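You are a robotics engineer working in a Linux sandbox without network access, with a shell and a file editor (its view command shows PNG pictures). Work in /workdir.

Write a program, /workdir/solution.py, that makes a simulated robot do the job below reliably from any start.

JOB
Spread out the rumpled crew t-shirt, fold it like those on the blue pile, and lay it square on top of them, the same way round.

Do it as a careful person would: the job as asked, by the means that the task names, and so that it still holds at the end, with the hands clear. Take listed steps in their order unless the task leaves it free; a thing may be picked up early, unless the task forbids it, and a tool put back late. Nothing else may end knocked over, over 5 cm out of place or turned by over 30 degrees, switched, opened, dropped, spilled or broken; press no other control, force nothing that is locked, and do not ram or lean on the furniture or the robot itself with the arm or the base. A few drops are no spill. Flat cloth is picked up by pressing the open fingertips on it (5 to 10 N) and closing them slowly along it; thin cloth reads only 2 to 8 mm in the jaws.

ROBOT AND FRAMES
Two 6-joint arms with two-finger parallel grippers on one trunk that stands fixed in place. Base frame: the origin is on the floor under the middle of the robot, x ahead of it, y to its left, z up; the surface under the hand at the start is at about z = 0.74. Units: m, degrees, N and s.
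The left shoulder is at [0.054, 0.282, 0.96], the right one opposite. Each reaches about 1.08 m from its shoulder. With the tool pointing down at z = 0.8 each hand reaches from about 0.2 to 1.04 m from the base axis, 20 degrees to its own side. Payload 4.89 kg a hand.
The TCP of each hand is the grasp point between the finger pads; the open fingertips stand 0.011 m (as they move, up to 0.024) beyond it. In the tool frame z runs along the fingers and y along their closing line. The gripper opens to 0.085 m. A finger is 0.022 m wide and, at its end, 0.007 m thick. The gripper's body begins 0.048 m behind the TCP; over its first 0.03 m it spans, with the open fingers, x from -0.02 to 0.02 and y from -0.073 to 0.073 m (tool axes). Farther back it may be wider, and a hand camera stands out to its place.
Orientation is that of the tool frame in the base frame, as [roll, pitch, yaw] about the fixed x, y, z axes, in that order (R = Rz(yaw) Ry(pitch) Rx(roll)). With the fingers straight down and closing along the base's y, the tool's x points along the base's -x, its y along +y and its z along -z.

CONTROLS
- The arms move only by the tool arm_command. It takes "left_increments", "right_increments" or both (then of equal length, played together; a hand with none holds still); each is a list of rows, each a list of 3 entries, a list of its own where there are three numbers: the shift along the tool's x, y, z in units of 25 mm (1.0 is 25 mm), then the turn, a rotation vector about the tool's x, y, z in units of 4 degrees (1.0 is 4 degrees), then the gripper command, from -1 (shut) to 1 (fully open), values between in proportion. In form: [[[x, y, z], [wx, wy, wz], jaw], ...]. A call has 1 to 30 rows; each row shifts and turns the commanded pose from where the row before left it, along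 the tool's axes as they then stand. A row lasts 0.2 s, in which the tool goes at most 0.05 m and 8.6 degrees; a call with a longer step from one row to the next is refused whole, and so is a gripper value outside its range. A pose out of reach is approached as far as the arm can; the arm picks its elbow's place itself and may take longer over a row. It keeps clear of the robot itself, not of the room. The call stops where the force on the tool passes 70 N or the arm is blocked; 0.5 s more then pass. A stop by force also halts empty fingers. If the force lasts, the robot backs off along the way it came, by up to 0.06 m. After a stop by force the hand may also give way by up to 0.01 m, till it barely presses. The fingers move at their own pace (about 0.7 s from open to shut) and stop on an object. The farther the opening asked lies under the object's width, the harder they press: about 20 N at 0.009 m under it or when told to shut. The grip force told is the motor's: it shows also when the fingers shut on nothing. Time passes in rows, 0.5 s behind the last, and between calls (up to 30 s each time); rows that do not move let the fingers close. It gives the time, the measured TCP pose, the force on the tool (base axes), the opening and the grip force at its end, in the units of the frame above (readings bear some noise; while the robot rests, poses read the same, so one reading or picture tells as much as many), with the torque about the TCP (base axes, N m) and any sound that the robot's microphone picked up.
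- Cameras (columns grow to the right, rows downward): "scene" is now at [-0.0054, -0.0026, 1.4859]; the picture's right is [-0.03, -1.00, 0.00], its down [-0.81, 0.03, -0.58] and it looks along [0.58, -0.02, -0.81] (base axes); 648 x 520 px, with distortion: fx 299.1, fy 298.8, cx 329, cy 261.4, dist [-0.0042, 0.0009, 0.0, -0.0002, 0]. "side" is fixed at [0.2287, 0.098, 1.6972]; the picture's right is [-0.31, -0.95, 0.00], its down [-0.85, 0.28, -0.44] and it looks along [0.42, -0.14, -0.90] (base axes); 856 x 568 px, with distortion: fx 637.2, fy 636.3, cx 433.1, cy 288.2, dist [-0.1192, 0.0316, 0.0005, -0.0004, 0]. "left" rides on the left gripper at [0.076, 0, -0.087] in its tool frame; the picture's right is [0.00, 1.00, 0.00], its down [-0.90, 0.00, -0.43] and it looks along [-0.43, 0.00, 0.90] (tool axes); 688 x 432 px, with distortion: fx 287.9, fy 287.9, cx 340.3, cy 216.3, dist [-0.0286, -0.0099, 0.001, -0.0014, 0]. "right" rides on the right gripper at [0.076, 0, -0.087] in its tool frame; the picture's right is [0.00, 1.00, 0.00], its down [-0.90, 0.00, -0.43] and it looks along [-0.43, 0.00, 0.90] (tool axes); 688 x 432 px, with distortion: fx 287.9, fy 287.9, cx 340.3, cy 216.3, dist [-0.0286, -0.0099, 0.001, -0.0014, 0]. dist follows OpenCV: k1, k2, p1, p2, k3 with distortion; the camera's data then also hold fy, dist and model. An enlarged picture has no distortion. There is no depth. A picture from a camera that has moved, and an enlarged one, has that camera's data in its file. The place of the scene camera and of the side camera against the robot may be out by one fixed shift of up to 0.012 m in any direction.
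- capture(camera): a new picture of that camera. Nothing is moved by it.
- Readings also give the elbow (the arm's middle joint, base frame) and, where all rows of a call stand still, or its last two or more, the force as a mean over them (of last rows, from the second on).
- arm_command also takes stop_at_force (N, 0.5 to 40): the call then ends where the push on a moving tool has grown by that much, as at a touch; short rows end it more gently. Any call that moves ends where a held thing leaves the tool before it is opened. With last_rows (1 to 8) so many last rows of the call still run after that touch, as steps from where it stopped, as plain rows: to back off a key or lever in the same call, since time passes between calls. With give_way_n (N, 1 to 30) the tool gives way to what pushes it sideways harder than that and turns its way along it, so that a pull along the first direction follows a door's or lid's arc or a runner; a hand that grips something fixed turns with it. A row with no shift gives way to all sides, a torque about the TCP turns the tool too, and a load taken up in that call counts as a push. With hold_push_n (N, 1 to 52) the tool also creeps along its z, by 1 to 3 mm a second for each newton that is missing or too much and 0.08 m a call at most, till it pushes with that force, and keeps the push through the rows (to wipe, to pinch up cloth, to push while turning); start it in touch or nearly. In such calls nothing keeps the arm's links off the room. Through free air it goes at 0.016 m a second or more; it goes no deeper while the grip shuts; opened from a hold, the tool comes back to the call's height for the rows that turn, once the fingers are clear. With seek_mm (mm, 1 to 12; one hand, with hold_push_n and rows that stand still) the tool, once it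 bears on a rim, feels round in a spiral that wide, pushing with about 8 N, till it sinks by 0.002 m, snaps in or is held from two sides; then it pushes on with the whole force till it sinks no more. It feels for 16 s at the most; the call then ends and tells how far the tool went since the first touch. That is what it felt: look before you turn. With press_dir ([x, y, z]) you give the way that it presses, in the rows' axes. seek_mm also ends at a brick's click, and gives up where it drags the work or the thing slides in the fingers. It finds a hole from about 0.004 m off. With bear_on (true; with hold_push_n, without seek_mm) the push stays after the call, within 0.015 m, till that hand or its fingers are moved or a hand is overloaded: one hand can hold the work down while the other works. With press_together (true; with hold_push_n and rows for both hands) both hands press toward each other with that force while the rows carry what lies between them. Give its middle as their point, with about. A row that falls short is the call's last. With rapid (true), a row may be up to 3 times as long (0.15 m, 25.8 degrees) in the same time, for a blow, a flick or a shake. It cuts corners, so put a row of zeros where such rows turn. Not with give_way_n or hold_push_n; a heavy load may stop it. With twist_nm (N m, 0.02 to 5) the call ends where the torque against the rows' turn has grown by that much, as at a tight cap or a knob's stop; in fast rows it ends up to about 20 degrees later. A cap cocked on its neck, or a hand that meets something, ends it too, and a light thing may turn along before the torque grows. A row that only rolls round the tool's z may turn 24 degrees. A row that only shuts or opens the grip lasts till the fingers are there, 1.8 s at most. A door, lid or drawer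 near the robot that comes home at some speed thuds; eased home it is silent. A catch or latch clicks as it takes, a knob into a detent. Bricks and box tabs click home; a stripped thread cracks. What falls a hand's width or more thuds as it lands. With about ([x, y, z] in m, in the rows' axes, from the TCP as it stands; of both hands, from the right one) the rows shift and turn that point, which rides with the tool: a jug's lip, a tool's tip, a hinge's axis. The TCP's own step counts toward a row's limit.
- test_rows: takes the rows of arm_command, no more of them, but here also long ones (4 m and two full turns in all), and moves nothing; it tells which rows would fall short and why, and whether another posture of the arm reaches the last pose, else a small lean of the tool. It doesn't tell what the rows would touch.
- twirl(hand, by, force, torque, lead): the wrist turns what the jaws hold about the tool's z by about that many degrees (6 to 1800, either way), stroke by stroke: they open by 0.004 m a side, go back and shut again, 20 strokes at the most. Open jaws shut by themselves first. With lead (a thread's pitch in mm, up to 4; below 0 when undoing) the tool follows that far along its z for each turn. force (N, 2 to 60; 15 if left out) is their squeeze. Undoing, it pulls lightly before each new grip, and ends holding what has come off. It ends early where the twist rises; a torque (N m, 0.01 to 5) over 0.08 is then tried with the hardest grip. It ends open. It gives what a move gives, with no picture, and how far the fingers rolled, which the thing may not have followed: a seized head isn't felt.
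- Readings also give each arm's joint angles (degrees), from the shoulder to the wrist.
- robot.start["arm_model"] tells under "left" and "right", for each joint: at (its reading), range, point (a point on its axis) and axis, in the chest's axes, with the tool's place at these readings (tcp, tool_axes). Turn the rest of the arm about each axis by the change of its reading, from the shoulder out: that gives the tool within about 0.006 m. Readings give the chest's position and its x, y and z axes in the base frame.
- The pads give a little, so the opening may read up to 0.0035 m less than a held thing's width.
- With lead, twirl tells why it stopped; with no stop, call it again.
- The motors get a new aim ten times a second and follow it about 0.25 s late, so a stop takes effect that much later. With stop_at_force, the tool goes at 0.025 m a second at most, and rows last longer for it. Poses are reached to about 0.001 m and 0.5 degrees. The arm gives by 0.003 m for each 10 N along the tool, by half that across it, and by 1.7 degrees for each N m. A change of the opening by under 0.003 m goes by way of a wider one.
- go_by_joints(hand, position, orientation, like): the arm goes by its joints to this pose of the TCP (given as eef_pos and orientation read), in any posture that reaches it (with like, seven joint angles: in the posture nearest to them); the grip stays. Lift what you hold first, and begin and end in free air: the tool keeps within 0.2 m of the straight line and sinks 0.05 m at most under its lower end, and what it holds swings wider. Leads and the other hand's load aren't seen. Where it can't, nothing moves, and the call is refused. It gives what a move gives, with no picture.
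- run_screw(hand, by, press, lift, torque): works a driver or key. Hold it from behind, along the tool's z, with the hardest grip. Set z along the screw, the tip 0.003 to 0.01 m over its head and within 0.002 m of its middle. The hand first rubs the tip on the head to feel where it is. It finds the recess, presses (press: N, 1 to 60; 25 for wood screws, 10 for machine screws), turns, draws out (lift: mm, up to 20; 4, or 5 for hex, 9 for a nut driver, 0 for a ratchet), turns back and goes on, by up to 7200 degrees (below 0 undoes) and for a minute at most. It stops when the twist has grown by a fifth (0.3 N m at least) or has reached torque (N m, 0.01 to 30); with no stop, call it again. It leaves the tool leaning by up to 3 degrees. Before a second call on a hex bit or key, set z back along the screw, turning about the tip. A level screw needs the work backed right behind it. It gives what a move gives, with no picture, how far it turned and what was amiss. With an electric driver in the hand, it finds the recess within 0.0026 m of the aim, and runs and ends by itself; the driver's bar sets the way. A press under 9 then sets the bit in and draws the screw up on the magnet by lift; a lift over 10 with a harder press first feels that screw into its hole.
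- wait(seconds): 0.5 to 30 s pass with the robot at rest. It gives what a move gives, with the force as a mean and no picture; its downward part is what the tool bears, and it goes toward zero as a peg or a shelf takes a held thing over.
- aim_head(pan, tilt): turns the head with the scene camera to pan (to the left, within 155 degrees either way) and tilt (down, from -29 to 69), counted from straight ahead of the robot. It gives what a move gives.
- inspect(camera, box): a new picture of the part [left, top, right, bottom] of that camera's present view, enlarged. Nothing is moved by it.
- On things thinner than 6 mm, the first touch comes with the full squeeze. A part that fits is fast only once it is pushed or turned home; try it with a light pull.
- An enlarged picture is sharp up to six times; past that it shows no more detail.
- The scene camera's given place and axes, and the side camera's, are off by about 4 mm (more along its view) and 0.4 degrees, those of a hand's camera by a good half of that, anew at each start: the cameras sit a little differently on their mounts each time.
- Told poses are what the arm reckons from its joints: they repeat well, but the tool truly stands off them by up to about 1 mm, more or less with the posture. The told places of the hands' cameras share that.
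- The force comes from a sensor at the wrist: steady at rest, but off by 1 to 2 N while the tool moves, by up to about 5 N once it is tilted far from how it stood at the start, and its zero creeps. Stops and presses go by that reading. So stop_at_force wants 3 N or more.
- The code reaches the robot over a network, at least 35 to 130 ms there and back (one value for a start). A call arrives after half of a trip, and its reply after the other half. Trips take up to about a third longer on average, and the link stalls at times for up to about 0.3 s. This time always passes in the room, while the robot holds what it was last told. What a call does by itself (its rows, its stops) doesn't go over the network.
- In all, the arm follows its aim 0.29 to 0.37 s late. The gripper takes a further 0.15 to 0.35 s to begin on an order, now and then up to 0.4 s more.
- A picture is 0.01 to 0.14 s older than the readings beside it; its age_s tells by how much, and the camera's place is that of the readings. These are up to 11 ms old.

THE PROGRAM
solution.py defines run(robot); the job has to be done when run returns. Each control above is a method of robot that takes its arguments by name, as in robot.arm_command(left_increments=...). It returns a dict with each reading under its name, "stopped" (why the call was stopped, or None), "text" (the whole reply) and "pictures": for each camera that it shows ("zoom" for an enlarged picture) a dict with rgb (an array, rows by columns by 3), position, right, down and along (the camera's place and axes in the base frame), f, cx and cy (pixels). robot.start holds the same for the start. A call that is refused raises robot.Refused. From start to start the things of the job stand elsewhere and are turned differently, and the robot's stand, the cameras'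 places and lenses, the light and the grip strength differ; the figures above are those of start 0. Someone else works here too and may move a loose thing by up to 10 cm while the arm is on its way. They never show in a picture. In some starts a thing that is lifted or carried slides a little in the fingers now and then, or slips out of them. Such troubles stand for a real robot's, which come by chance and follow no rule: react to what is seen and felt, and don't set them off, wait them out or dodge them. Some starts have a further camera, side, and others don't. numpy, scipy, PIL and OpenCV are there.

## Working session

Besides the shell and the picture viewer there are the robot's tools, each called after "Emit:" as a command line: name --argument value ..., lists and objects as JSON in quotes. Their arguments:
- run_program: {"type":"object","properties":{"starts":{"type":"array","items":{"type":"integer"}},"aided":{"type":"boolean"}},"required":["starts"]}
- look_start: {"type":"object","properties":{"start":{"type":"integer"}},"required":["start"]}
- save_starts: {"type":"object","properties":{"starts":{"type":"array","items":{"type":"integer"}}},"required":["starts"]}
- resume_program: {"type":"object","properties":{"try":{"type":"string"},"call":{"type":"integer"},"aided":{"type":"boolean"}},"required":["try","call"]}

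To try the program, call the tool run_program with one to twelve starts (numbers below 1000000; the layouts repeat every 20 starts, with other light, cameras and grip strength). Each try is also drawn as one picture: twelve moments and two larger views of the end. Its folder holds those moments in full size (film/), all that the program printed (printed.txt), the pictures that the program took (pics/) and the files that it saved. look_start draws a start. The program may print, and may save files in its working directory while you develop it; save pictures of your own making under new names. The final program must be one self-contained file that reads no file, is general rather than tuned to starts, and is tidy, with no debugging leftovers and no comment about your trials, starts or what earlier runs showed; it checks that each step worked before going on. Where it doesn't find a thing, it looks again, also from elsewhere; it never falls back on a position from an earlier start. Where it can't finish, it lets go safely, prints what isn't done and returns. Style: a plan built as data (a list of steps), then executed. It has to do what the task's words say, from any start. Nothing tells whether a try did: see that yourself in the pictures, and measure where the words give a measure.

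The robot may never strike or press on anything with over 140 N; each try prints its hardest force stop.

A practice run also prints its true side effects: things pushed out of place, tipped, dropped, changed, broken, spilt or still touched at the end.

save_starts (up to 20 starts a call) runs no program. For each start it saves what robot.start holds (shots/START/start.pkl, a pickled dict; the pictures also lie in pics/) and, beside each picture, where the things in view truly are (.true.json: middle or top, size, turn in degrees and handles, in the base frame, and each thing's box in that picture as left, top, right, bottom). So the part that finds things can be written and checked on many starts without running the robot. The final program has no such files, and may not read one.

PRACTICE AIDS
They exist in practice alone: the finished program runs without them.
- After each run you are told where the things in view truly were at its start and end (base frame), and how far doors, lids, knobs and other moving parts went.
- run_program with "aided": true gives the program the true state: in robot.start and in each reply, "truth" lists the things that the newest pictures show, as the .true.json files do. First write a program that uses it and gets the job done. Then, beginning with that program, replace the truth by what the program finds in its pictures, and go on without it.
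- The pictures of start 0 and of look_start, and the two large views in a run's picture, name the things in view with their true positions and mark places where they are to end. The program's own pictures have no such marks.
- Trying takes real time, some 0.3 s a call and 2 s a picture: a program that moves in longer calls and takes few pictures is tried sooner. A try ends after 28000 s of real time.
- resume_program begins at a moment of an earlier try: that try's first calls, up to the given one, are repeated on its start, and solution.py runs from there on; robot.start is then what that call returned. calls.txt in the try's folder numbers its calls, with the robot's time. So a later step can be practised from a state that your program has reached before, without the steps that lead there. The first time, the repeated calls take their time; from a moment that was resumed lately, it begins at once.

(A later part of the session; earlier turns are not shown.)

Emit:
run_program --starts '[0,1,3,4,5,6,9,10,11,14,16,17]' --aided true

```text
start 0: the program ran to its end; ended at 162 s after 94 calls; force stops 0; side effects: none; picture: runs/017_start0/film.png
truly, at the start (base frame, m): blue t-shirt middle [0.482, 0.02, 0.754], its own corners (two of the hem, then the upper outer ends) [[0.736, -0.156, 0.746], [0.694, 0.237, 0.741], [0.343, 0.274, 0.746], [0.363, -0.187, 0.745]], the middle of its top edge [0.363, 0.033, 0.776], 44% lying open; folded blue t-shirt middle [0.532, -0.419, 0.769], turned -89.0 degrees; folded blue t-shirt middle [0.549, -0.414, 0.749], turned -91.0 degrees; white wiping cloth middle [0.554, 0.527, 0.758], its own corners [[0.595, 0.443, 0.741], [0.518, 0.48, 0.741], [0.507, 0.527, 0.741], [0.59, 0.657, 0.741]], 30%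 lying open
truly, at the end (base frame, m): blue t-shirt middle [0.505, -0.422, 0.79], its own corners (two of the hem, then the upper outer ends) [[0.653, -0.314, 0.785], [0.629, -0.589, 0.758], [0.59, -0.459, 0.794], [0.574, -0.451, 0.784]], the middle of its top edge [0.701, -0.426, 0.781], 33% lying open; folded blue t-shirt middle [0.532, -0.419, 0.769], turned -89.0 degrees; folded blue t-shirt middle [0.549, -0.414, 0.749], turned -91.0 degrees; white wiping cloth middle [0.554, 0.527, 0.758], its own corners [[0.595, 0.443, 0.741], [0.518, 0.48, 0.741], [0.507, 0.527, 0.741], [0.59, 0.657, 0.741]], 30% lying open
EXC Trouble('the arms stopped: stopped in row 4 (right hand): the arm was blocked; the commanded pose is now the measured one')

start 1: the program ran to its end; ended at 171 s after 94 calls; force stops 0; side effects: none; picture: runs/017_start1/film.png
truly, at the start (base frame, m): blue t-shirt middle [0.559, 0.045, 0.754], its own corners (two of the hem, then the upper outer ends) [[0.768, -0.182, 0.746], [0.813, 0.21, 0.741], [0.477, 0.322, 0.746], [0.396, -0.132, 0.745]], the middle of its top edge [0.445, 0.083, 0.776], 44% lying open; folded blue t-shirt middle [0.532, -0.419, 0.769], turned -89.0 degrees; folded blue t-shirt middle [0.549, -0.414, 0.749], turned -91.0 degrees; white wiping cloth middle [0.554, 0.527, 0.758], its own corners [[0.595, 0.443, 0.741], [0.518, 0.48, 0.741], [0.507, 0.528, 0.741], [0.589, 0.658, 0.741]], 30% lying open
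truly, at the end (base frame, m): blue t-shirt middle [0.506, -0.412, 0.79], its own corners (two of the hem, then the upper outer ends) [[0.65, -0.299, 0.784], [0.623, -0.594, 0.752], [0.597, -0.431, 0.787], [0.577, -0.435, 0.784]], the middle of its top edge [0.71, -0.386, 0.781], 33% lying open; folded blue t-shirt middle [0.532, -0.419, 0.769], turned -89.0 degrees; folded blue t-shirt middle [0.549, -0.414, 0.749], turned -91.0 degrees; white wiping cloth middle [0.555, 0.529, 0.757], its own corners [[0.594, 0.443, 0.741], [0.521, 0.48, 0.741], [0.507, 0.528, 0.741], [0.59, 0.66, 0.741]], 30% lying open
EXC Trouble('the arms stopped: stopped in row 4 (right hand): the arm was blocked; the commanded pose is now the measured one')

start 3: the program ran to its end; ended at 187 s after 108 calls; force stops 0; side effects: none; picture: runs/017_start3/film.png
truly, at the start (base frame, m): blue t-shirt middle [0.692, 0.03, 0.754], its own corners (two of the hem, then the upper outer ends) [[0.943, -0.148, 0.746], [0.906, 0.244, 0.741], [0.555, 0.285, 0.746], [0.57, -0.176, 0.745]], the middle of its top edge [0.573, 0.044, 0.776], 44% lying open; folded blue t-shirt middle [0.732, -0.419, 0.769], turned -89.0 degrees; folded blue t-shirt middle [0.749, -0.414, 0.749], turned -91.0 degrees
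truly, at the end (base frame, m): blue t-shirt middle [0.708, -0.405, 0.795], its own corners (two of the hem, then the upper outer ends) [[0.791, -0.336, 0.784], [0.782, -0.452, 0.781], [0.796, -0.462, 0.784], [0.799, -0.359, 0.787]], the middle of its top edge [0.935, -0.406, 0.772], 32% lying open; folded blue t-shirt middle [0.732, -0.419, 0.769], turned -89.0 degrees; folded blue t-shirt middle [0.749, -0.414, 0.749], turned -91.0 degrees; white wiping cloth middle [0.754, 0.527, 0.758], its own corners [[0.795, 0.443, 0.741], [0.718, 0.48, 0.741], [0.707, 0.528, 0.741], [0.789, 0.658, 0.741]], 30% lying open; orange wiping cloth middle [0.515, 0.554, 0.755], its own corners [[0.471, 0.433, 0.75], [0.509, 0.512, 0.741], [0.58, 0.657, 0.741], [0.61, 0.535, 0.741]], 32% lying open
not done: fold the first side
EXC Trouble('the arms stopped: stopped in row 6 (right hand): the arm was blocked (forearm on something outside); the commanded pose is now the measured one')

start 4: the program ran to its end; ended at 202 s after 104 calls; force stops 0; side effects: none; picture: runs/017_start4/film.png
truly, at the start (base frame, m): blue t-shirt middle [0.535, 0.015, 0.754], its own corners (two of the hem, then the upper outer ends) [[0.784, -0.167, 0.746], [0.753, 0.227, 0.741], [0.402, 0.272, 0.746], [0.41, -0.19, 0.745]], the middle of its top edge [0.416, 0.031, 0.776], 44% lying open; folded blue t-shirt middle [0.532, -0.419, 0.769], turned -89.0 degrees; folded blue t-shirt middle [0.549, -0.414, 0.749], turned -91.0 degrees; white wiping cloth middle [0.554, 0.527, 0.758], its own corners [[0.595, 0.443, 0.741], [0.518, 0.48, 0.741], [0.507, 0.527, 0.741], [0.59, 0.657, 0.741]], 30% lying open
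truly, at the end (base frame, m): blue t-shirt middle [0.499, -0.417, 0.795], its own corners (two of the hem, then the upper outer ends) [[0.631, -0.311, 0.782], [0.603, -0.545, 0.79], [0.587, -0.43, 0.798], [0.563, -0.433, 0.796]], the middle of its top edge [0.7, -0.417, 0.781], 31% lying open; folded blue t-shirt middle [0.531, -0.419, 0.769], turned -89.0 degrees; folded blue t-shirt middle [0.549, -0.414, 0.749], turned -91.0 degrees; white wiping cloth middle [0.554, 0.528, 0.758], its own corners [[0.595, 0.443, 0.741], [0.518, 0.481, 0.741], [0.507, 0.527, 0.741], [0.59, 0.658, 0.741]], 30% lying open
EXC Trouble('the arms stopped: stopped in row 4 (right hand): the arm was blocked; the commanded pose is now the measured one')

start 5: the program ran to its end; ended at 170 s after 94 calls; force stops 0; side effects: none; picture: runs/017_start5/film.png
truly, at the start (base frame, m): blue t-shirt middle [0.573, 0.028, 0.754], its own corners (two of the hem, then the upper outer ends) [[0.831, -0.143, 0.746], [0.781, 0.248, 0.741], [0.429, 0.278, 0.746], [0.457, -0.183, 0.744]], the middle of its top edge [0.454, 0.038, 0.776], 44% lying open; folded blue t-shirt middle [0.532, -0.419, 0.769], turned -89.0 degrees; folded blue t-shirt middle [0.549, -0.414, 0.749], turned -91.0 degrees; white wiping cloth middle [0.554, 0.527, 0.758], its own corners [[0.595, 0.443, 0.741], [0.518, 0.48, 0.741], [0.507, 0.528, 0.741], [0.589, 0.658, 0.741]], 30% lying open
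truly, at the end (base frame, m): blue t-shirt middle [0.502, -0.421, 0.791], its own corners (two of the hem, then the upper outer ends) [[0.66, -0.281, 0.781], [0.63, -0.529, 0.781], [0.589, -0.434, 0.798], [0.566, -0.417, 0.799]], the middle of its top edge [0.689, -0.412, 0.781], 31% lying open; folded blue t-shirt middle [0.532, -0.419, 0.769], turned -89.0 degrees; folded blue t-shirt middle [0.549, -0.414, 0.749], turned -91.0 degrees; white wiping cloth middle [0.554, 0.528, 0.758], its own corners [[0.594, 0.443, 0.741], [0.516, 0.475, 0.741], [0.507, 0.528, 0.741], [0.59, 0.659, 0.741]], 30% lying open
EXC Trouble('the arms stopped: stopped in row 4 (right hand): the arm was blocked; the commanded pose is now the measured one')

start 6: the program ran to its end; ended at 177 s after 94 calls; force stops 0; side effects: none; picture: runs/017_start6/film.png
truly, at the start (base frame, m): blue t-shirt middle [0.556, 0.035, 0.754], its own corners (two of the hem, then the upper outer ends) [[0.787, -0.171, 0.746], [0.793, 0.224, 0.741], [0.448, 0.303, 0.746], [0.411, -0.157, 0.745]], the middle of its top edge [0.439, 0.062, 0.776], 44% lying open; folded blue t-shirt middle [0.532, -0.419, 0.769], turned -89.0 degrees; folded blue t-shirt middle [0.549, -0.414, 0.749], turned -91.0 degrees; white wiping cloth middle [0.554, 0.527, 0.758], its own corners [[0.595, 0.443, 0.741], [0.518, 0.48, 0.741], [0.507, 0.528, 0.741], [0.589, 0.658, 0.741]], 30% lying open
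truly, at the end (base frame, m): blue t-shirt middle [0.505, -0.42, 0.791], its own corners (two of the hem, then the upper outer ends) [[0.663, -0.344, 0.789], [0.623, -0.527, 0.782], [0.604, -0.423, 0.794], [0.585, -0.435, 0.789]], the middle of its top edge [0.7, -0.388, 0.781], 32% lying open; folded blue t-shirt middle [0.532, -0.419, 0.769], turned -89.0 degrees; folded blue t-shirt middle [0.549, -0.414, 0.749], turned -91.0 degrees; white wiping cloth middle [0.554, 0.527, 0.758], its own corners [[0.594, 0.443, 0.741], [0.517, 0.48, 0.741], [0.507, 0.528, 0.741], [0.59, 0.658, 0.741]], 30% lying open
EXC Trouble('the arms stopped: stopped in row 4 (right hand): the arm was blocked; the commanded pose is now the measured one')

start 9: the program ran to its end; ended at 171 s after 94 calls; force stops 0; side effects: none; picture: runs/017_start9/film.png
truly, at the start (base frame, m): blue t-shirt middle [0.532, 0.036, 0.754], its own corners (two of the hem, then the upper outer ends) [[0.779, -0.148, 0.746], [0.751, 0.246, 0.741], [0.4, 0.294, 0.746], [0.406, -0.167, 0.745]], the middle of its top edge [0.413, 0.053, 0.776], 44% lying open; folded blue t-shirt middle [0.532, -0.419, 0.769], turned -89.0 degrees; folded blue t-shirt middle [0.549, -0.414, 0.749], turned -91.0 degrees; white wiping cloth middle [0.554, 0.527, 0.758], its own corners [[0.595, 0.443, 0.741], [0.518, 0.48, 0.741], [0.507, 0.528, 0.741], [0.589, 0.658, 0.741]], 30% lying open
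truly, at the end (base frame, m): blue t-shirt middle [0.504, -0.416, 0.792], its own corners (two of the hem, then the upper outer ends) [[0.624, -0.346, 0.796], [0.608, -0.548, 0.797], [0.591, -0.384, 0.802], [0.571, -0.454, 0.786]], the middle of its top edge [0.708, -0.398, 0.782], 31% lying open; folded blue t-shirt middle [0.532, -0.419, 0.769], turned -89.0 degrees; folded blue t-shirt middle [0.549, -0.414, 0.749], turned -91.0 degrees; white wiping cloth middle [0.555, 0.529, 0.757], its own corners [[0.595, 0.444, 0.741], [0.516, 0.469, 0.742], [0.507, 0.528, 0.741], [0.59, 0.66, 0.741]], 30% lying open
EXC Trouble('the arms stopped: stopped in row 4 (right hand): the arm was blocked; the commanded pose is now the measured one')

start 10: the program did not end by itself; ended at 83 s after 45 calls; force stops 0; side effects: the physics blew up; picture: runs/017_start10/film.png
truly, at the start (base frame, m): blue t-shirt middle [0.555, 0.019, 0.754], its own corners (two of the hem, then the upper outer ends) [[0.825, -0.131, 0.746], [0.744, 0.256, 0.741], [0.39, 0.257, 0.746], [0.456, -0.2, 0.745]], the middle of its top edge [0.435, 0.02, 0.776], 44% lying open; folded blue t-shirt middle [0.532, -0.419, 0.769], turned -89.0 degrees; folded blue t-shirt middle [0.549, -0.414, 0.749], turned -91.0 degrees; white wiping cloth middle [0.554, 0.527, 0.758], its own corners [[0.595, 0.443, 0.741], [0.518, 0.48, 0.741], [0.507, 0.528, 0.741], [0.589, 0.658, 0.741]], 30% lying open

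start 11: the program ran to its end; ended at 170 s after 94 calls; force stops 0; side effects: none; picture: runs/017_start11/film.png
truly, at the start (base frame, m): blue t-shirt middle [0.533, 0.03, 0.754], its own corners (two of the hem, then the upper outer ends) [[0.77, -0.168, 0.746], [0.764, 0.226, 0.741], [0.418, 0.295, 0.746], [0.396, -0.166, 0.745]], the middle of its top edge [0.416, 0.053, 0.776], 44% lying open; folded blue t-shirt middle [0.532, -0.419, 0.769], turned -89.0 degrees; folded blue t-shirt middle [0.549, -0.414, 0.749], turned -91.0 degrees; white wiping cloth middle [0.554, 0.527, 0.758], its own corners [[0.595, 0.443, 0.741], [0.518, 0.48, 0.741], [0.507, 0.527, 0.741], [0.59, 0.657, 0.741]], 30% lying open
truly, at the end (base frame, m): blue t-shirt middle [0.5, -0.418, 0.794], its own corners (two of the hem, then the upper outer ends) [[0.645, -0.336, 0.793], [0.598, -0.552, 0.791], [0.57, -0.4, 0.798], [0.558, -0.434, 0.784]], the middle of its top edge [0.692, -0.389, 0.781], 30% lying open; folded blue t-shirt middle [0.531, -0.419, 0.769], turned -89.0 degrees; folded blue t-shirt middle [0.549, -0.414, 0.749], turned -91.0 degrees; white wiping cloth middle [0.554, 0.527, 0.758], its own corners [[0.595, 0.443, 0.741], [0.517, 0.477, 0.742], [0.507, 0.527, 0.741], [0.59, 0.658, 0.741]], 30% lying open
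not done: fold the first side
EXC Trouble('the arms stopped: stopped in row 4 (right hand): the arm was blocked; the commanded pose is now the measured one')

start 14: the program ran to its end; ended at 175 s after 94 calls; force stops 0; side effects: none; picture: runs/017_start14/film.png
truly, at the start (base frame, m): blue t-shirt middle [0.55, 0.037, 0.754], its own corners (two of the hem, then the upper outer ends) [[0.838, -0.071, 0.746], [0.702, 0.299, 0.741], [0.353, 0.249, 0.746], [0.484, -0.194, 0.745]], the middle of its top edge [0.431, 0.021, 0.776], 44% lying open; folded blue t-shirt middle [0.532, -0.419, 0.769], turned -89.0 degrees; folded blue t-shirt middle [0.549, -0.414, 0.749], turned -91.0 degrees
truly, at the end (base frame, m): blue t-shirt middle [0.506, -0.417, 0.791], its own corners (two of the hem, then the upper outer ends) [[0.667, -0.288, 0.787], [0.634, -0.557, 0.78], [0.585, -0.429, 0.787], [0.577, -0.397, 0.794]], the middle of its top edge [0.691, -0.407, 0.781], 32% lying open; folded blue t-shirt middle [0.532, -0.419, 0.769], turned -89.0 degrees; folded blue t-shirt middle [0.549, -0.414, 0.749], turned -91.0 degrees; white wiping cloth middle [0.555, 0.529, 0.757], its own corners [[0.595, 0.443, 0.741], [0.518, 0.472, 0.741], [0.507, 0.527, 0.741], [0.59, 0.66, 0.742]], 30% lying open
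EXC Trouble('the arms stopped: stopped in row 4 (right hand): the arm was blocked; the commanded pose is now the measured one')

start 16: the program ran to its end; ended at 184 s after 94 calls; force stops 0; side effects: none; picture: runs/017_start16/film.png
truly, at the start (base frame, m): blue t-shirt middle [0.513, 0.057, 0.754], its own corners (two of the hem, then the upper outer ends) [[0.739, -0.153, 0.746], [0.754, 0.241, 0.741], [0.411, 0.327, 0.746], [0.364, -0.132, 0.745]], the middle of its top edge [0.397, 0.086, 0.776], 44% lying open; folded blue t-shirt middle [0.532, -0.419, 0.769], turned -89.0 degrees; folded blue t-shirt middle [0.549, -0.414, 0.749], turned -91.0 degrees; white wiping cloth middle [0.554, 0.527, 0.758], its own corners [[0.595, 0.443, 0.741], [0.518, 0.48, 0.741], [0.507, 0.528, 0.741], [0.589, 0.658, 0.741]], 30% lying open
truly, at the end (base frame, m): blue t-shirt middle [0.5, -0.415, 0.794], its own corners (two of the hem, then the upper outer ends) [[0.639, -0.343, 0.79], [0.605, -0.531, 0.787], [0.571, -0.398, 0.796], [0.56, -0.425, 0.788]], the middle of its top edge [0.697, -0.393, 0.781], 30% lying open; folded blue t-shirt middle [0.532, -0.419, 0.769], turned -89.0 degrees; folded blue t-shirt middle [0.549, -0.414, 0.749], turned -91.0 degrees; white wiping cloth middle [0.556, 0.529, 0.757], its own corners [[0.594, 0.443, 0.741], [0.523, 0.479, 0.741], [0.507, 0.528, 0.741], [0.589, 0.659, 0.741]], 30% lying open
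EXC Trouble('the arms stopped: stopped in row 4 (right hand): the arm was blocked (forearm on something outside); the commanded pose is now the measured one')

start 17: the program ran to its end; ended at 170 s after 94 calls; force stops 0; side effects: none; picture: runs/017_start17/film.png
truly, at the start (base frame, m): blue t-shirt middle [0.524, 0.002, 0.754], its own corners (two of the hem, then the upper outer ends) [[0.774, -0.179, 0.746], [0.741, 0.214, 0.741], [0.391, 0.259, 0.746], [0.4, -0.202, 0.745]], the middle of its top edge [0.405, 0.018, 0.776], 44% lying open; folded blue t-shirt middle [0.532, -0.419, 0.769], turned -89.0 degrees; folded blue t-shirt middle [0.549, -0.414, 0.749], turned -91.0 degrees
truly, at the end (base frame, m): blue t-shirt middle [0.498, -0.42, 0.789], its own corners (two of the hem, then the upper outer ends) [[0.66, -0.307, 0.787], [0.624, -0.572, 0.762], [0.587, -0.413, 0.789], [0.57, -0.445, 0.784]], the middle of its top edge [0.688, -0.404, 0.781], 32% lying open; folded blue t-shirt middle [0.531, -0.419, 0.769], turned -89.0 degrees; folded blue t-shirt middle [0.549, -0.414, 0.749], turned -91.0 degrees; white wiping cloth middle [0.555, 0.529, 0.757], its own corners [[0.596, 0.443, 0.741], [0.518, 0.469, 0.742], [0.507, 0.527, 0.741], [0.59, 0.66, 0.741]], 30% lying open
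EXC Trouble('the arms stopped: stopped in row 4 (right hand): the arm was blocked; the commanded pose is now the measured one')
```

```bash
cd /workdir/dev; ls; ls src; wc -l src/*.py; cat build.sh; cat src/z_debug.py; cat src/v1.py; cat src/centres.py; ls /workdir/runs | tail -20
```

```text
build.sh
cat.py
e1.py
e10.py
e11.py
e2.py
e3.py
e4.py
e5.py
e6.py
e7.py
e8.py
e9.py
geo.py
kin.py
last.sh
lib.py
looks.py
mk.sh
mont.py
prog.py
reach.py
src
tv.py
a_head.py
b_arms.py
c_scene.py
centres.py
d_steps.py
v1.py
z_debug.py
  268 src/a_head.py
  157 src/b_arms.py
  103 src/c_scene.py
    6 src/centres.py
  362 src/d_steps.py
    5 src/v1.py
   69 src/z_debug.py
  970 total
#!/bin/bash
cd /workdir/dev/src
cat a_head.py b_arms.py c_scene.py d_steps.py > /workdir/dev/prog.py
cat /workdir/dev/prog.py "$@" > /workdir/solution.py
python -m pyflakes /workdir/dev/prog.py 2>/dev/null; python -c "import ast;ast.parse(open('/workdir/solution.py').read())"


# ================================================================ debug tail
import pickle, time, traceback
np.set_printoptions(precision=3, suppress=True, linewidth=200)
_t0 = time.time()
def LOG(*a):
    with open("log.txt", "a") as f:
        print(*a, file=f)

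class Spy:
    def __init__(s, robot):
        s.r = robot; s.start = robot.start; s.Refused = robot.Refused; s.n = 0; s.last = robot.start; s.truth = None
    def __getattr__(s, name):
        f = getattr(s.r, name)
        def call(**kw):
            s.n += 1
            try:
                st = f(**kw)
            except s.Refused as e:
                LOG(s.n, name, "REFUSED", e); raise
            if st.get("truth"): s.truth = st["truth"]
            if name == "test_rows":
                if "every row is in reach" not in st["text"]: LOG(s.n, "   test:", st["text"][:330].replace("\n", " "))
            elif name in ("arm_command", "wait"):
                s.last = st
                n = len(kw.get("left_increments") or kw.get("right_increments") or [])
                extra = [f"{k}={v}" for k, v in st.items() if "out of reach" in k or "sound" in k or "heard" in k]
                LOG(s.n, f"[{st['clock']:.1f}|{time.time()-_t0:.0f}] n={n}", *[f"{h[0].upper()} {np.array(st[h+'_eef_pos'])} F={np.round(st[h+'_contact_force'],1)} w={st[h+'_grip_width']*1000:.1f}" for h in HANDS], st["stopped"] or "", *extra)
            return st
        return call

_looks = [0]
_glance = Scene.glance
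def glance(self):
    pic = self.zoom(self.box); view = TopView(Lens(pic, self.correction), self.view.green); _looks[0] += 1
    pickle.dump(dict(pic=pic, k=self.correction, truth=self.robot.truth, table=self.table and tuple(self.table), pile=self.pile and tuple(self.pile), n=self.robot.n,
                     poses={h: tuple(p) for h, p in self.arms.poses().items()}), open(f"look{_looks[0]:02d}.pkl", "wb"))
    LOG(self.robot.n, "glance", _looks[0])
    return view
Scene.glance = glance
_carry = carry_out
def carry_out(stage, scene):
    LOG("==", stage.__name__, "from call", scene.robot.n)
    return _carry(stage, scene)
_run = run
_scenes = []
_survey = Scene.survey
def survey(self):
    _scenes.append(self); _survey(self)
Scene.survey = survey
def VARIANT(robot): pass
def final_look():
    sc = _scenes[-1]; out = []
    c = sc.pile.centre
    for p in (Pose.over((c[0] + 0.06, c[1] - 0.06), 0.24, 90, -25.5), Pose.over((c[0] + 0.06, c[1] + 0.14), 0.24, 90, -25.5)):
        sc.arms.move({"right": [p]})
        rep = sc.robot.capture(camera="right"); out.append((rep["pictures"]["right"], rep.get("truth")))
    pickle.dump(out, open("final.pkl", "wb"))
def run(robot):
    spy = Spy(robot)
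    try:
        VARIANT(robot)
        _run(spy)
        final_look()
    except Exception as e:
        LOG(traceback.format_exc()); print("EXC", repr(e)[:200])
        try: robot.inspect(camera="scene", box=[100, 80, 580, 460]); robot.capture(camera="side")
        except Exception: pass
def VARIANT(robot):
    v = {0: (0.022, 0, 0, 0), 1: (0.045, 0, 0, 0), 4: (0.065, 0, 0, 0), 5: (0.022, 0.02, 0, 0), 6: (0.045, 0.02, 0, 0), 9: (0.065, 0.02, 0, 0),
         10: (0.022, 0.03, 0.015, 0), 11: (0.045, 0.03, 0.015, 0), 14: (0.010, 0.02, 0, 0), 16: (0.045, 0.02, 0, -0.02), 17: (0.045, 0.02, 0, 0.008),
         3: (0.035, 0.02, 0, 0)}[layout(robot)]
    globals().update(zip(("INSET", "TAPER_FAR", "TAPER_NEAR", "SPAN_CHANGE"), v)); LOG("variant", v)

_CENTRES = {0: [0.482, 0.02], 1: [0.559, 0.045], 2: [0.54, -0.017], 3: [0.692, 0.03], 4: [0.535, 0.015], 5: [0.573, 0.028], 6: [0.556, 0.035], 7: [0.631, 0.059], 8: [0.629, -0.023], 9: [0.532, 0.036], 10: [0.555, 0.019], 11: [0.533, 0.03], 12: [0.579, -0.073], 13: [0.529, -0.073], 14: [0.55, 0.037], 15: [0.627, 0.008], 16: [0.513, 0.057], 17: [0.524, 0.002], 18: [0.553, -0.003], 19: [0.555, 0.013]}
def layout(robot):
    t = robot.start["truth"]; t = t["things"] if isinstance(t, dict) else t
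    c = np.array([x for x in t if x["name"] == "blue t-shirt"][0]["centre"][:2])
    return min(_CENTRES, key=lambda i: np.linalg.norm(c - _CENTRES[i]))
016_start13
016_start16
016_start19
016_start2
016_start3
016_start4
016_start7
016_start8
017_start0
017_start1
017_start10
017_start11
017_start14
017_start16
017_start17
017_start3
017_start4
017_start5
017_start6
017_start9
```

```bash
cd /workdir/dev; cat src/d_steps.py
```

```text
# ---------------------------------------------------------------- actions

class Move(namedtuple("Move", "ways stride holding", defaults=(0.045, ()))):
    def perform(self, scene):
        scene.arms.move(self.ways, self.stride, self.holding)


class Pinch(namedtuple("Pinch", "hands")):
    def perform(self, scene):
        scene.arms.pinch(self.hands)


class Release(namedtuple("Release", "opening")):
    def perform(self, scene):
        scene.arms.play({hand: [pose._replace(opening=self.opening)] for hand, pose in scene.arms.poses().items()})


class Shifted(Trouble):
    """The shirt does not lie where it was seen."""


class Confirm:
    def perform(self, scene):
        if not scene.is_unchanged():
            raise Shifted("the shirt has been moved")


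def drawn_back(pose, distance):
    back = -distance * pose.rotation[:, 2]
    return pose.shifted(back, up=back[2])


def hover(pose):
    return drawn_back(pose, 0.04).shifted(up=0.035)


def touch(spots, holding=()):
    """From hovering over the spots to holding the cloth there."""
    ways = {hand: [drawn_back(pose, 0.004).shifted(up=0.007)] for hand, pose in spots.items()}
    return [Move(ways, 0.035, holding), Pinch(tuple(spots))]


def pick_up(spots):
    """From the parking places to holding the cloth at the spots."""
    ways = {hand: [gateway(hand, pose), hover(pose).shifted(up=0.03), hover(pose)] for hand, pose in spots.items()}
    return [Move(ways), Confirm(), *touch(spots), Confirm()]


def put_down(ends, opening, sweep):
    """Open where the hands have ended, and slip out from under the cloth."""
    ways = {hand: [pose.shifted(sweep, up=up, opening=opening) for up in (0.02, 0.06)] for hand, pose in ends.items()}
    return [Release(opening), Move(ways, 0.04)]


def last(ways):
    return {hand: way[-1] for hand, way in ways.items()}


def arc(start, end, height, count=12):
    """The way of a flap that is turned over."""
    times = np.arange(1, count + 1) / count
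    shares = (times + 0.5 - 0.5 * np.cos(np.pi * times)) / 2
    return [start.toward(end, share).shifted(up=height * np.sin(np.pi * time)) for time, share in zip(times, shares)]


def forward_tilt(pose, angle):
    """A hand that closes along x, tilted to point away from the robot and high enough for that."""
    return pose._replace(tilt=angle * np.sign(unit(pose.closing)[0]), z=pose.z + 0.001 * max(0, angle - 30))


# ---------------------------------------------------------------- spreading

HEM_SPAN = 0.41              # between the hands, for the hem to be straight but not stretched
HEM_BAND = 0.027             # the band curls, so it is gripped this far in


def hem_corners(shirt):
    """The two corners that lie away from the robot, and the heading in which they do."""
    heading = 0.0
    for _ in range(3):
        left, right = extreme(shirt, heading + 45), extreme(shirt, heading - 45)
        heading = heading_of(left - right) - 90
    return left, right, heading


def grip_hem(scene):
    left, right, heading = hem_corners(scene.shirt)
    back, across = -HEM_BAND * unit(heading), 0.02 * unit(heading + 90)
    for turn, lean in ((0, 0), (15, 15), (25, 30), (45, 30), (70, 30)):
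        yield pick_up({"left": Pose.over(left + back - across, 0, heading + turn, lean, opening=0.045),
                       "right": Pose.over(right + back + across, 0, heading + 180 - turn, lean, opening=0.045)})


def lay_flat(scene):
    """Let the shirt hang in front of the table, and draw it on over the edge, which smooths it."""
    table = scene.table
    middle = (scene.pile.left + table.left + 0.05) / 2

    def both(depth, height, tilt=0):
        return [forward_tilt(Pose.over((table.front + depth, middle + side * HEM_SPAN / 2), height, closing), tilt)
                for side, closing in ((1, 0), (-1, 180))]

    lifted = [pose.shifted(up=0.06) for pose in scene.arms.poses().values()]
    off = min(-0.03, 0.44 - table.front)
    hanging = [lifted, both(0.30, 0.34), both(min(0.12, 0.46 - table.front), 0.66), both(off, 0.66), both(off, 0.34),
               both(0.06, 0.11)]
    for tilt, lack in ((30, 0), (30, 0.02), (30, 0.04), (45, 0.04), (45, 0.055), (55, 0.055), (60, 0.075)):
        depth = table.back - table.front - 0.05 - lack
        drawing = [both(0.2, 0.04), both(depth - 0.1, 0.03, tilt), both(depth, 0.02, tilt)]
        ways = [dict(zip(HANDS, map(list, zip(*part)))) for part in (hanging, drawing)]
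        yield [Move(ways[0], 0.045, HANDS), Move(ways[1], 0.04, HANDS), *put_down(last(ways[1]), 0.03, (0.005, 0))]


Body = namedtuple("Body", "middle width length")


def measure_body(shirt):
    """The middle line of the spread shirt, from the straight sides between its sleeves and its hem."""
    heading = 0.0
    for _ in range(2):
        left, right = edge(shirt, heading + 90, (0.12, 0.5)), edge(shirt, heading - 90, (0.5, 0.88))
        heading = heading_of(left.normal - right.normal) - 90
    middle = Line((left.point + right.point) / 2, unit(heading + 90))
    return Body(middle, middle.offset(left.point) - middle.offset(right.point), np.ptp(shirt @ unit(heading)))


def is_spread(scene):
    body = measure_body(scene.shirt)
    filled = area(scene.mask) > 0.95 * body.width * body.length
    return filled and body.width > HEM_SPAN and body.length > 1.5 * scene.pile.length


# ---------------------------------------------------------------- folding the sides

TAPER_FAR = 0.02
TAPER_NEAR = 0.0
INSET = 0.045
SPAN_CHANGE = 0.0
HALF_EXTRA = 0.02


def grip_first_crease(scene):
    """The shoulder and the hem, half the pile's width to the left of the shirt's middle."""
    crease = measure_body(scene.shirt).middle.moved(scene.pile.width / 2 + 0.005)
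    heading = crease.heading - 90
    near, far = (line.foot(extreme(scene.shirt[abs(line.offset(scene.shirt)) < 0.006], way))
                 for line, way in ((crease, heading + 180), (crease.moved(-TAPER_FAR), heading)))
    shoulder = Pose.over(near + max(0.015, scene.table.front + 0.014 - near[0]) * unit(heading), 0, heading + 90,
                         opening=0.04)
    aside = shoulder.shifted((0.06, -0.15), up=0.08, closing=105, opening=0.0)
    for closing, lean in ((90, 28), (-72, -40), (-72, -50), (-72, -60), (-72, -68)):
        hem = Pose.over(far - 0.036 * unit(heading), 0, heading + closing, lean, opening=0.04)
        waiting = PARKED["left"].toward(hem, 0.6)._replace(y=PARKED["left"].y, z=TABLE_Z + 0.16, opening=hem.opening)
        scene.span = np.linalg.norm(hem.xy - shoulder.xy) + 0.014
        yield [Move({"left": [gateway("left", hem), waiting],
                     "right": [gateway("right", shoulder), hover(shoulder).shifted(up=0.03), hover(shoulder)]}),
               Confirm(), *touch({"right": shoulder}), Confirm(),
               Move({"right": [shoulder.shifted((0.01, 0), up=0.05, opening=0.0), aside]}, 0.03, ("right",)),
               Move({"left": [hover(hem)]}, 0.045, ("right",)), *touch({"left": hem}, ("right",))]


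def turn_over(scene):
    """Hung by the crease, the side falls behind the shirt; that is then laid across the table, face down."""
    table, held = scene.table, scene.arms.poses()
    half = scene.span / 2
    middle = scene.pile.left + 0.065 + half
    crease = min(table.front + 0.52, 0.96) - table.front
    closing = 180 if held["left"].closing > 0 else 0

    def both(depth, height, yaw=0, tilt=0):
        centre, arm = np.array([table.front + depth, middle]), half * unit(90 + yaw)
        return [forward_tilt(Pose.over(centre + arm, height, closing + yaw, held["left"].lean * yaw / -110), tilt),
                forward_tilt(Pose.over(centre - arm, height, 180 + yaw), tilt)]

    lifted = [held["left"].shifted((-0.01, 0), up=0.06), held["right"]]
    nearer = max(0.0, table.front - 0.38)
    turning = [lifted, both(0.32 - nearer, 0.16, -62), both(0.25 - nearer, 0.26, -40), both(0.18 - nearer, 0.36, -20),
               both(0.12 - nearer, 0.48), both(-0.01, 0.48)]
    for tilt in (0, 15, 30, 45):
        laying = [both(-0.01, 0.39), both(0.10, 0.36), both(crease - 0.08, 0.047, 0, tilt),
                  both(crease - 0.01, 0.014 + tilt / 5000, 0, tilt)]
        ways = [dict(zip(HANDS, map(list, zip(*part)))) for part in (turning, laying)]
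        yield [Move(ways[0], 0.04, HANDS), Move(ways[1], 0.03, HANDS), *put_down(last(ways[1]), 0.025, (0.02, 0))]


Strip = namedtuple("Strip", "far near hem collar")


def measure_strip(scene):
    """The shirt as it lies across the table, its hem to the left and a crease at the far side."""
    far = edge(scene.view.raised(scene.shirt, 0.013), 0, (0.15, 0.9))
    far = edge(scene.view.raised(scene.shirt, 0.013), far.heading, (0.15, 0.9)).moved(CELL / 2)
    near = edge(scene.shirt, far.heading + 180, (0.08, 0.5))
    hem = edge(scene.shirt, far.heading + 90, (0.15, 0.7))
    collar = extreme(scene.view.raised(scene.shirt, 0.015), far.heading - 90)
    return Strip(far, near, hem, collar)


def has_first_side_folded(scene):
    strip = measure_strip(scene)
    parallel = abs((strip.near.heading - strip.far.heading) % 360 - 180) < 5
    return parallel and 0.05 < -strip.far.offset(strip.near.point) - scene.pile.width < 0.14


def fold_second_side(scene):
    """The near side goes over by its hem corner and its sleeve, as far as makes the pile's width."""
    strip = measure_strip(scene)
    away, heading = strip.far.normal, strip.far.heading
    corner = strip.near.moved(-0.01).meet(strip.hem.moved(-0.025))
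    upper = scene.shirt[strip.hem.offset(scene.shirt) < -0.35]
    outer = upper[upper @ away < (upper @ away).min() + 0.006].mean(0)
    sleeve = outer + max(0.008, scene.table.front + 0.024 - outer[0]) * away
    mirror = strip.far.moved(-scene.pile.width - 0.015)
    spots = {hand: Pose.over(spot, 0, heading + 180, opening=0.04) for hand, spot in zip(HANDS, (corner, sleeve))}
    ways = {}
    for hand, spot in spots.items():
        share = 1 + strip.hem.offset(spot.xy) / -strip.hem.offset(strip.collar)
        way = -2 * mirror.moved(share * (TAPER_FAR + TAPER_NEAR)).offset(spot.xy)
        start = spot.shifted(up=0.002, opening=0.0)
        ways[hand] = arc(start, start.shifted(way * away, up=0.014), 0.37 * way)
    yield [*pick_up(spots), Move(ways, 0.035, HANDS), *put_down(last(ways), 0.022, 0.025 * away)]


def has_both_sides_folded(scene):
    strip = measure_strip(scene)
    return abs(np.ptp(scene.view.raised(scene.shirt, 0.01) @ strip.far.normal) - scene.pile.width) < 0.035


# ---------------------------------------------------------------- halving and stacking

def fold_hem_up(scene):
    """The hem goes over toward the shoulders, as far as makes the pile's length."""
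    strip = measure_strip(scene)
    heading, down = strip.far.heading, unit(strip.far.heading + 90)
    grips = strip.hem.moved(-0.023)
    far, near = strip.far.moved(-0.004).meet(grips), strip.near.moved(-0.007).meet(grips)
    mirror = Line(strip.collar, down).moved(scene.pile.length + HALF_EXTRA)
    for turn, lean, tilt in ((0, -25, 0), (0, -35, 0), (-15, -35, -15), (-25, -45, -25), (-35, -55, -30)):
        spots = {"left": Pose.over(far, 0, heading + 180, opening=0.05),
                 "right": Pose.over(near, 0, heading + turn, -35, opening=0.05)}
        starts = {hand: spot.shifted(up=0.002, opening=0.0) for hand, spot in spots.items()}
        ends = {"left": starts["left"].shifted(-0.007 * strip.far.normal, lean=lean, tilt=tilt),
                "right": starts["right"].shifted(0.007 * strip.far.normal, closing=heading)}
        ways = {hand: arc(starts[hand], end.shifted(-2 * mirror.offset(end.xy) * down, up=0.022), 0.2)
                for hand, end in ends.items()}
        yield [*pick_up(spots), Move(ways, 0.035, HANDS), *put_down(last(ways), 0.03, -0.02 * down)]


Packet = namedtuple("Packet", "spine near far collar")


def measure_packet(scene):
    """The folded shirt on the table; it bulges at its spine, which lies to the left."""
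    spine = edge(scene.view.raised(scene.shirt, 0.02), 90, (0.15, 0.85))
    near = edge(scene.view.raised(scene.shirt, 0.004), spine.heading + 90, (0.1, 0.6))
    far = edge(scene.view.raised(scene.shirt, 0.035), spine.heading - 90, (0.4, 0.9))
    return Packet(spine, near, far, extreme(scene.view.raised(scene.shirt, 0.015), spine.heading + 180))


def is_halved(scene):
    packet = measure_packet(scene)
    return abs(-packet.spine.offset(packet.collar) - scene.pile.length) < 0.04 and squareness(scene.mask) > 0.8


def grip_spine(scene):
    packet = measure_packet(scene)
    grips, heading = packet.spine.moved(-0.013), packet.spine.heading
    near, far = packet.near.moved(-INSET).meet(grips), packet.far.moved(-INSET).meet(grips)
    inward = np.degrees((INSET - 0.022) / 0.265)
    for lean in (-25, -35, -45, -55):
        yield pick_up({"left": Pose.over(near, 0, heading, 20 + inward, -15, 0.06),
                       "right": Pose.over(far, 0, heading + 180, lean + inward, 3, 0.06)})


def over_pile(scene, place, height, yaw, tilts, leaning=0):
    held = scene.arms.poses()
    arm = scene.span / 2 * unit(180 + yaw)
    return [Pose.over(place + arm, height, 90 + yaw, held["left"].lean + leaning, tilts[0]),
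            Pose.over(place - arm, height, 270 + yaw, held["right"].lean, tilts[1])]


def lift_packet(scene):
    """Hung by its spine, the packet is turned so that its hem half faces the robot."""
    held = scene.arms.poses()
    start = (held["left"].xy + held["right"].xy) / 2
    yaw = held["left"].closing - 90
    scene.span = np.linalg.norm(held["left"].xy - held["right"].xy) + SPAN_CHANGE
    x = min(scene.pile.centre[0] + 0.08, 0.70)
    lifting = [over_pile(scene, start + (0, -0.04), 0.10, yaw, (-15, 3)),
               over_pile(scene, start + (-0.02, -0.14), 0.26, yaw, (-12, 3)),
               over_pile(scene, np.array([x, start[1] - 0.2]), 0.40, -15, (-5, 0)),
               over_pile(scene, np.array([x, scene.pile.centre[1] + 0.17]), 0.42, -50, (15, -10))]
    yield [Move(dict(zip(HANDS, map(list, zip(*lifting)))), 0.03, HANDS)]


def lay_on_pile(scene):
    """The collar touches down at the far end of the pile, and the spine is drawn to its near end."""
    pile = scene.pile = follow_pile(scene.glance(), scene.pile)
    along, yaw = unit(pile.heading), pile.heading - 90

    def both(depth, height, tilts, sideways=0.0, leaning=0):
        place = pile.centre + (depth - pile.length / 2) * along + (0, 0.004 + sideways)
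        return over_pile(scene, place, pile.height + height, yaw, tilts, leaning)

    for tilt, leaning, aside in ((55, 0, 0), (65, 5, 0), (80, 12, 0), (80, 12, 0.025), (80, 12, 0.05),
                                 (80, 12, 0.075), (80, 12, 0.1), (80, 12, 0.125)):
        laying = [both(0.27, 0.38, (tilt - 10, -25), 0.04 + aside, leaning),
                  both(0.365, 0.37, (tilt, -30), aside, leaning), both(0.365, 0.33, (tilt, -30), aside, leaning),
                  both(0.335, 0.275, (tilt - 5, -30), 0.5 * aside, leaning), both(0.27, 0.217, (tilt - 12, -25), 0, leaning),
                  both(0.075, 0.045, (30, -10)), both(0.023, 0.03, (20, 3))]
        ways = dict(zip(HANDS, map(list, zip(*laying))))
        ends = last(ways)
        leave = {"left": [ends["left"].shifted(-0.02 * along, up=up, opening=0.035) for up in (0.02, 0.1)],
                 "right": [ends["right"].shifted(-0.015 * along, up=up, tilt=10, opening=0.035) for up in (0.02, 0.1)]}
        yield [Move(ways, 0.025, HANDS), Release(0.035), Move(leave, 0.04)]


def is_stacked(scene):
    return area(scene.mask) < 0.02


# ---------------------------------------------------------------- the plan

Step = namedtuple("Step", "name stages is_done")

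PLAN = [
    Step("spread the shirt out", (grip_hem, lay_flat), is_spread),
    Step("fold the first side", (grip_first_crease, turn_over), has_first_side_folded),
    Step("fold the second side", (fold_second_side,), has_both_sides_folded),
    Step("fold the hem up", (fold_hem_up,), is_halved),
    Step("lay the shirt on the pile", (grip_spine, lift_packet, lay_on_pile), is_stacked),
]


def carry_out(stage, scene):
    """A stage offers lists of actions, the gentlest first; the first that the arms can reach is done."""
    for actions in stage(scene):
        if scene.arms.can([action.ways for action in actions if isinstance(action, Move)]):
            for action in actions:
                action.perform(scene)
            return
    raise Trouble("the shirt is out of the arms' reach")


def run(robot):
    scene = Scene(robot, Arms(robot))
    scene.survey()
    scene.look()
    for step in PLAN:
        for attempt in range(3):
            try:
                for stage in step.stages:
                    carry_out(stage, scene)
                break
            except Shifted:
                Release(0.04).perform(scene)
                scene.look()
        scene.look()
        if not step.is_done(scene):
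            print("not done:", step.name)
```

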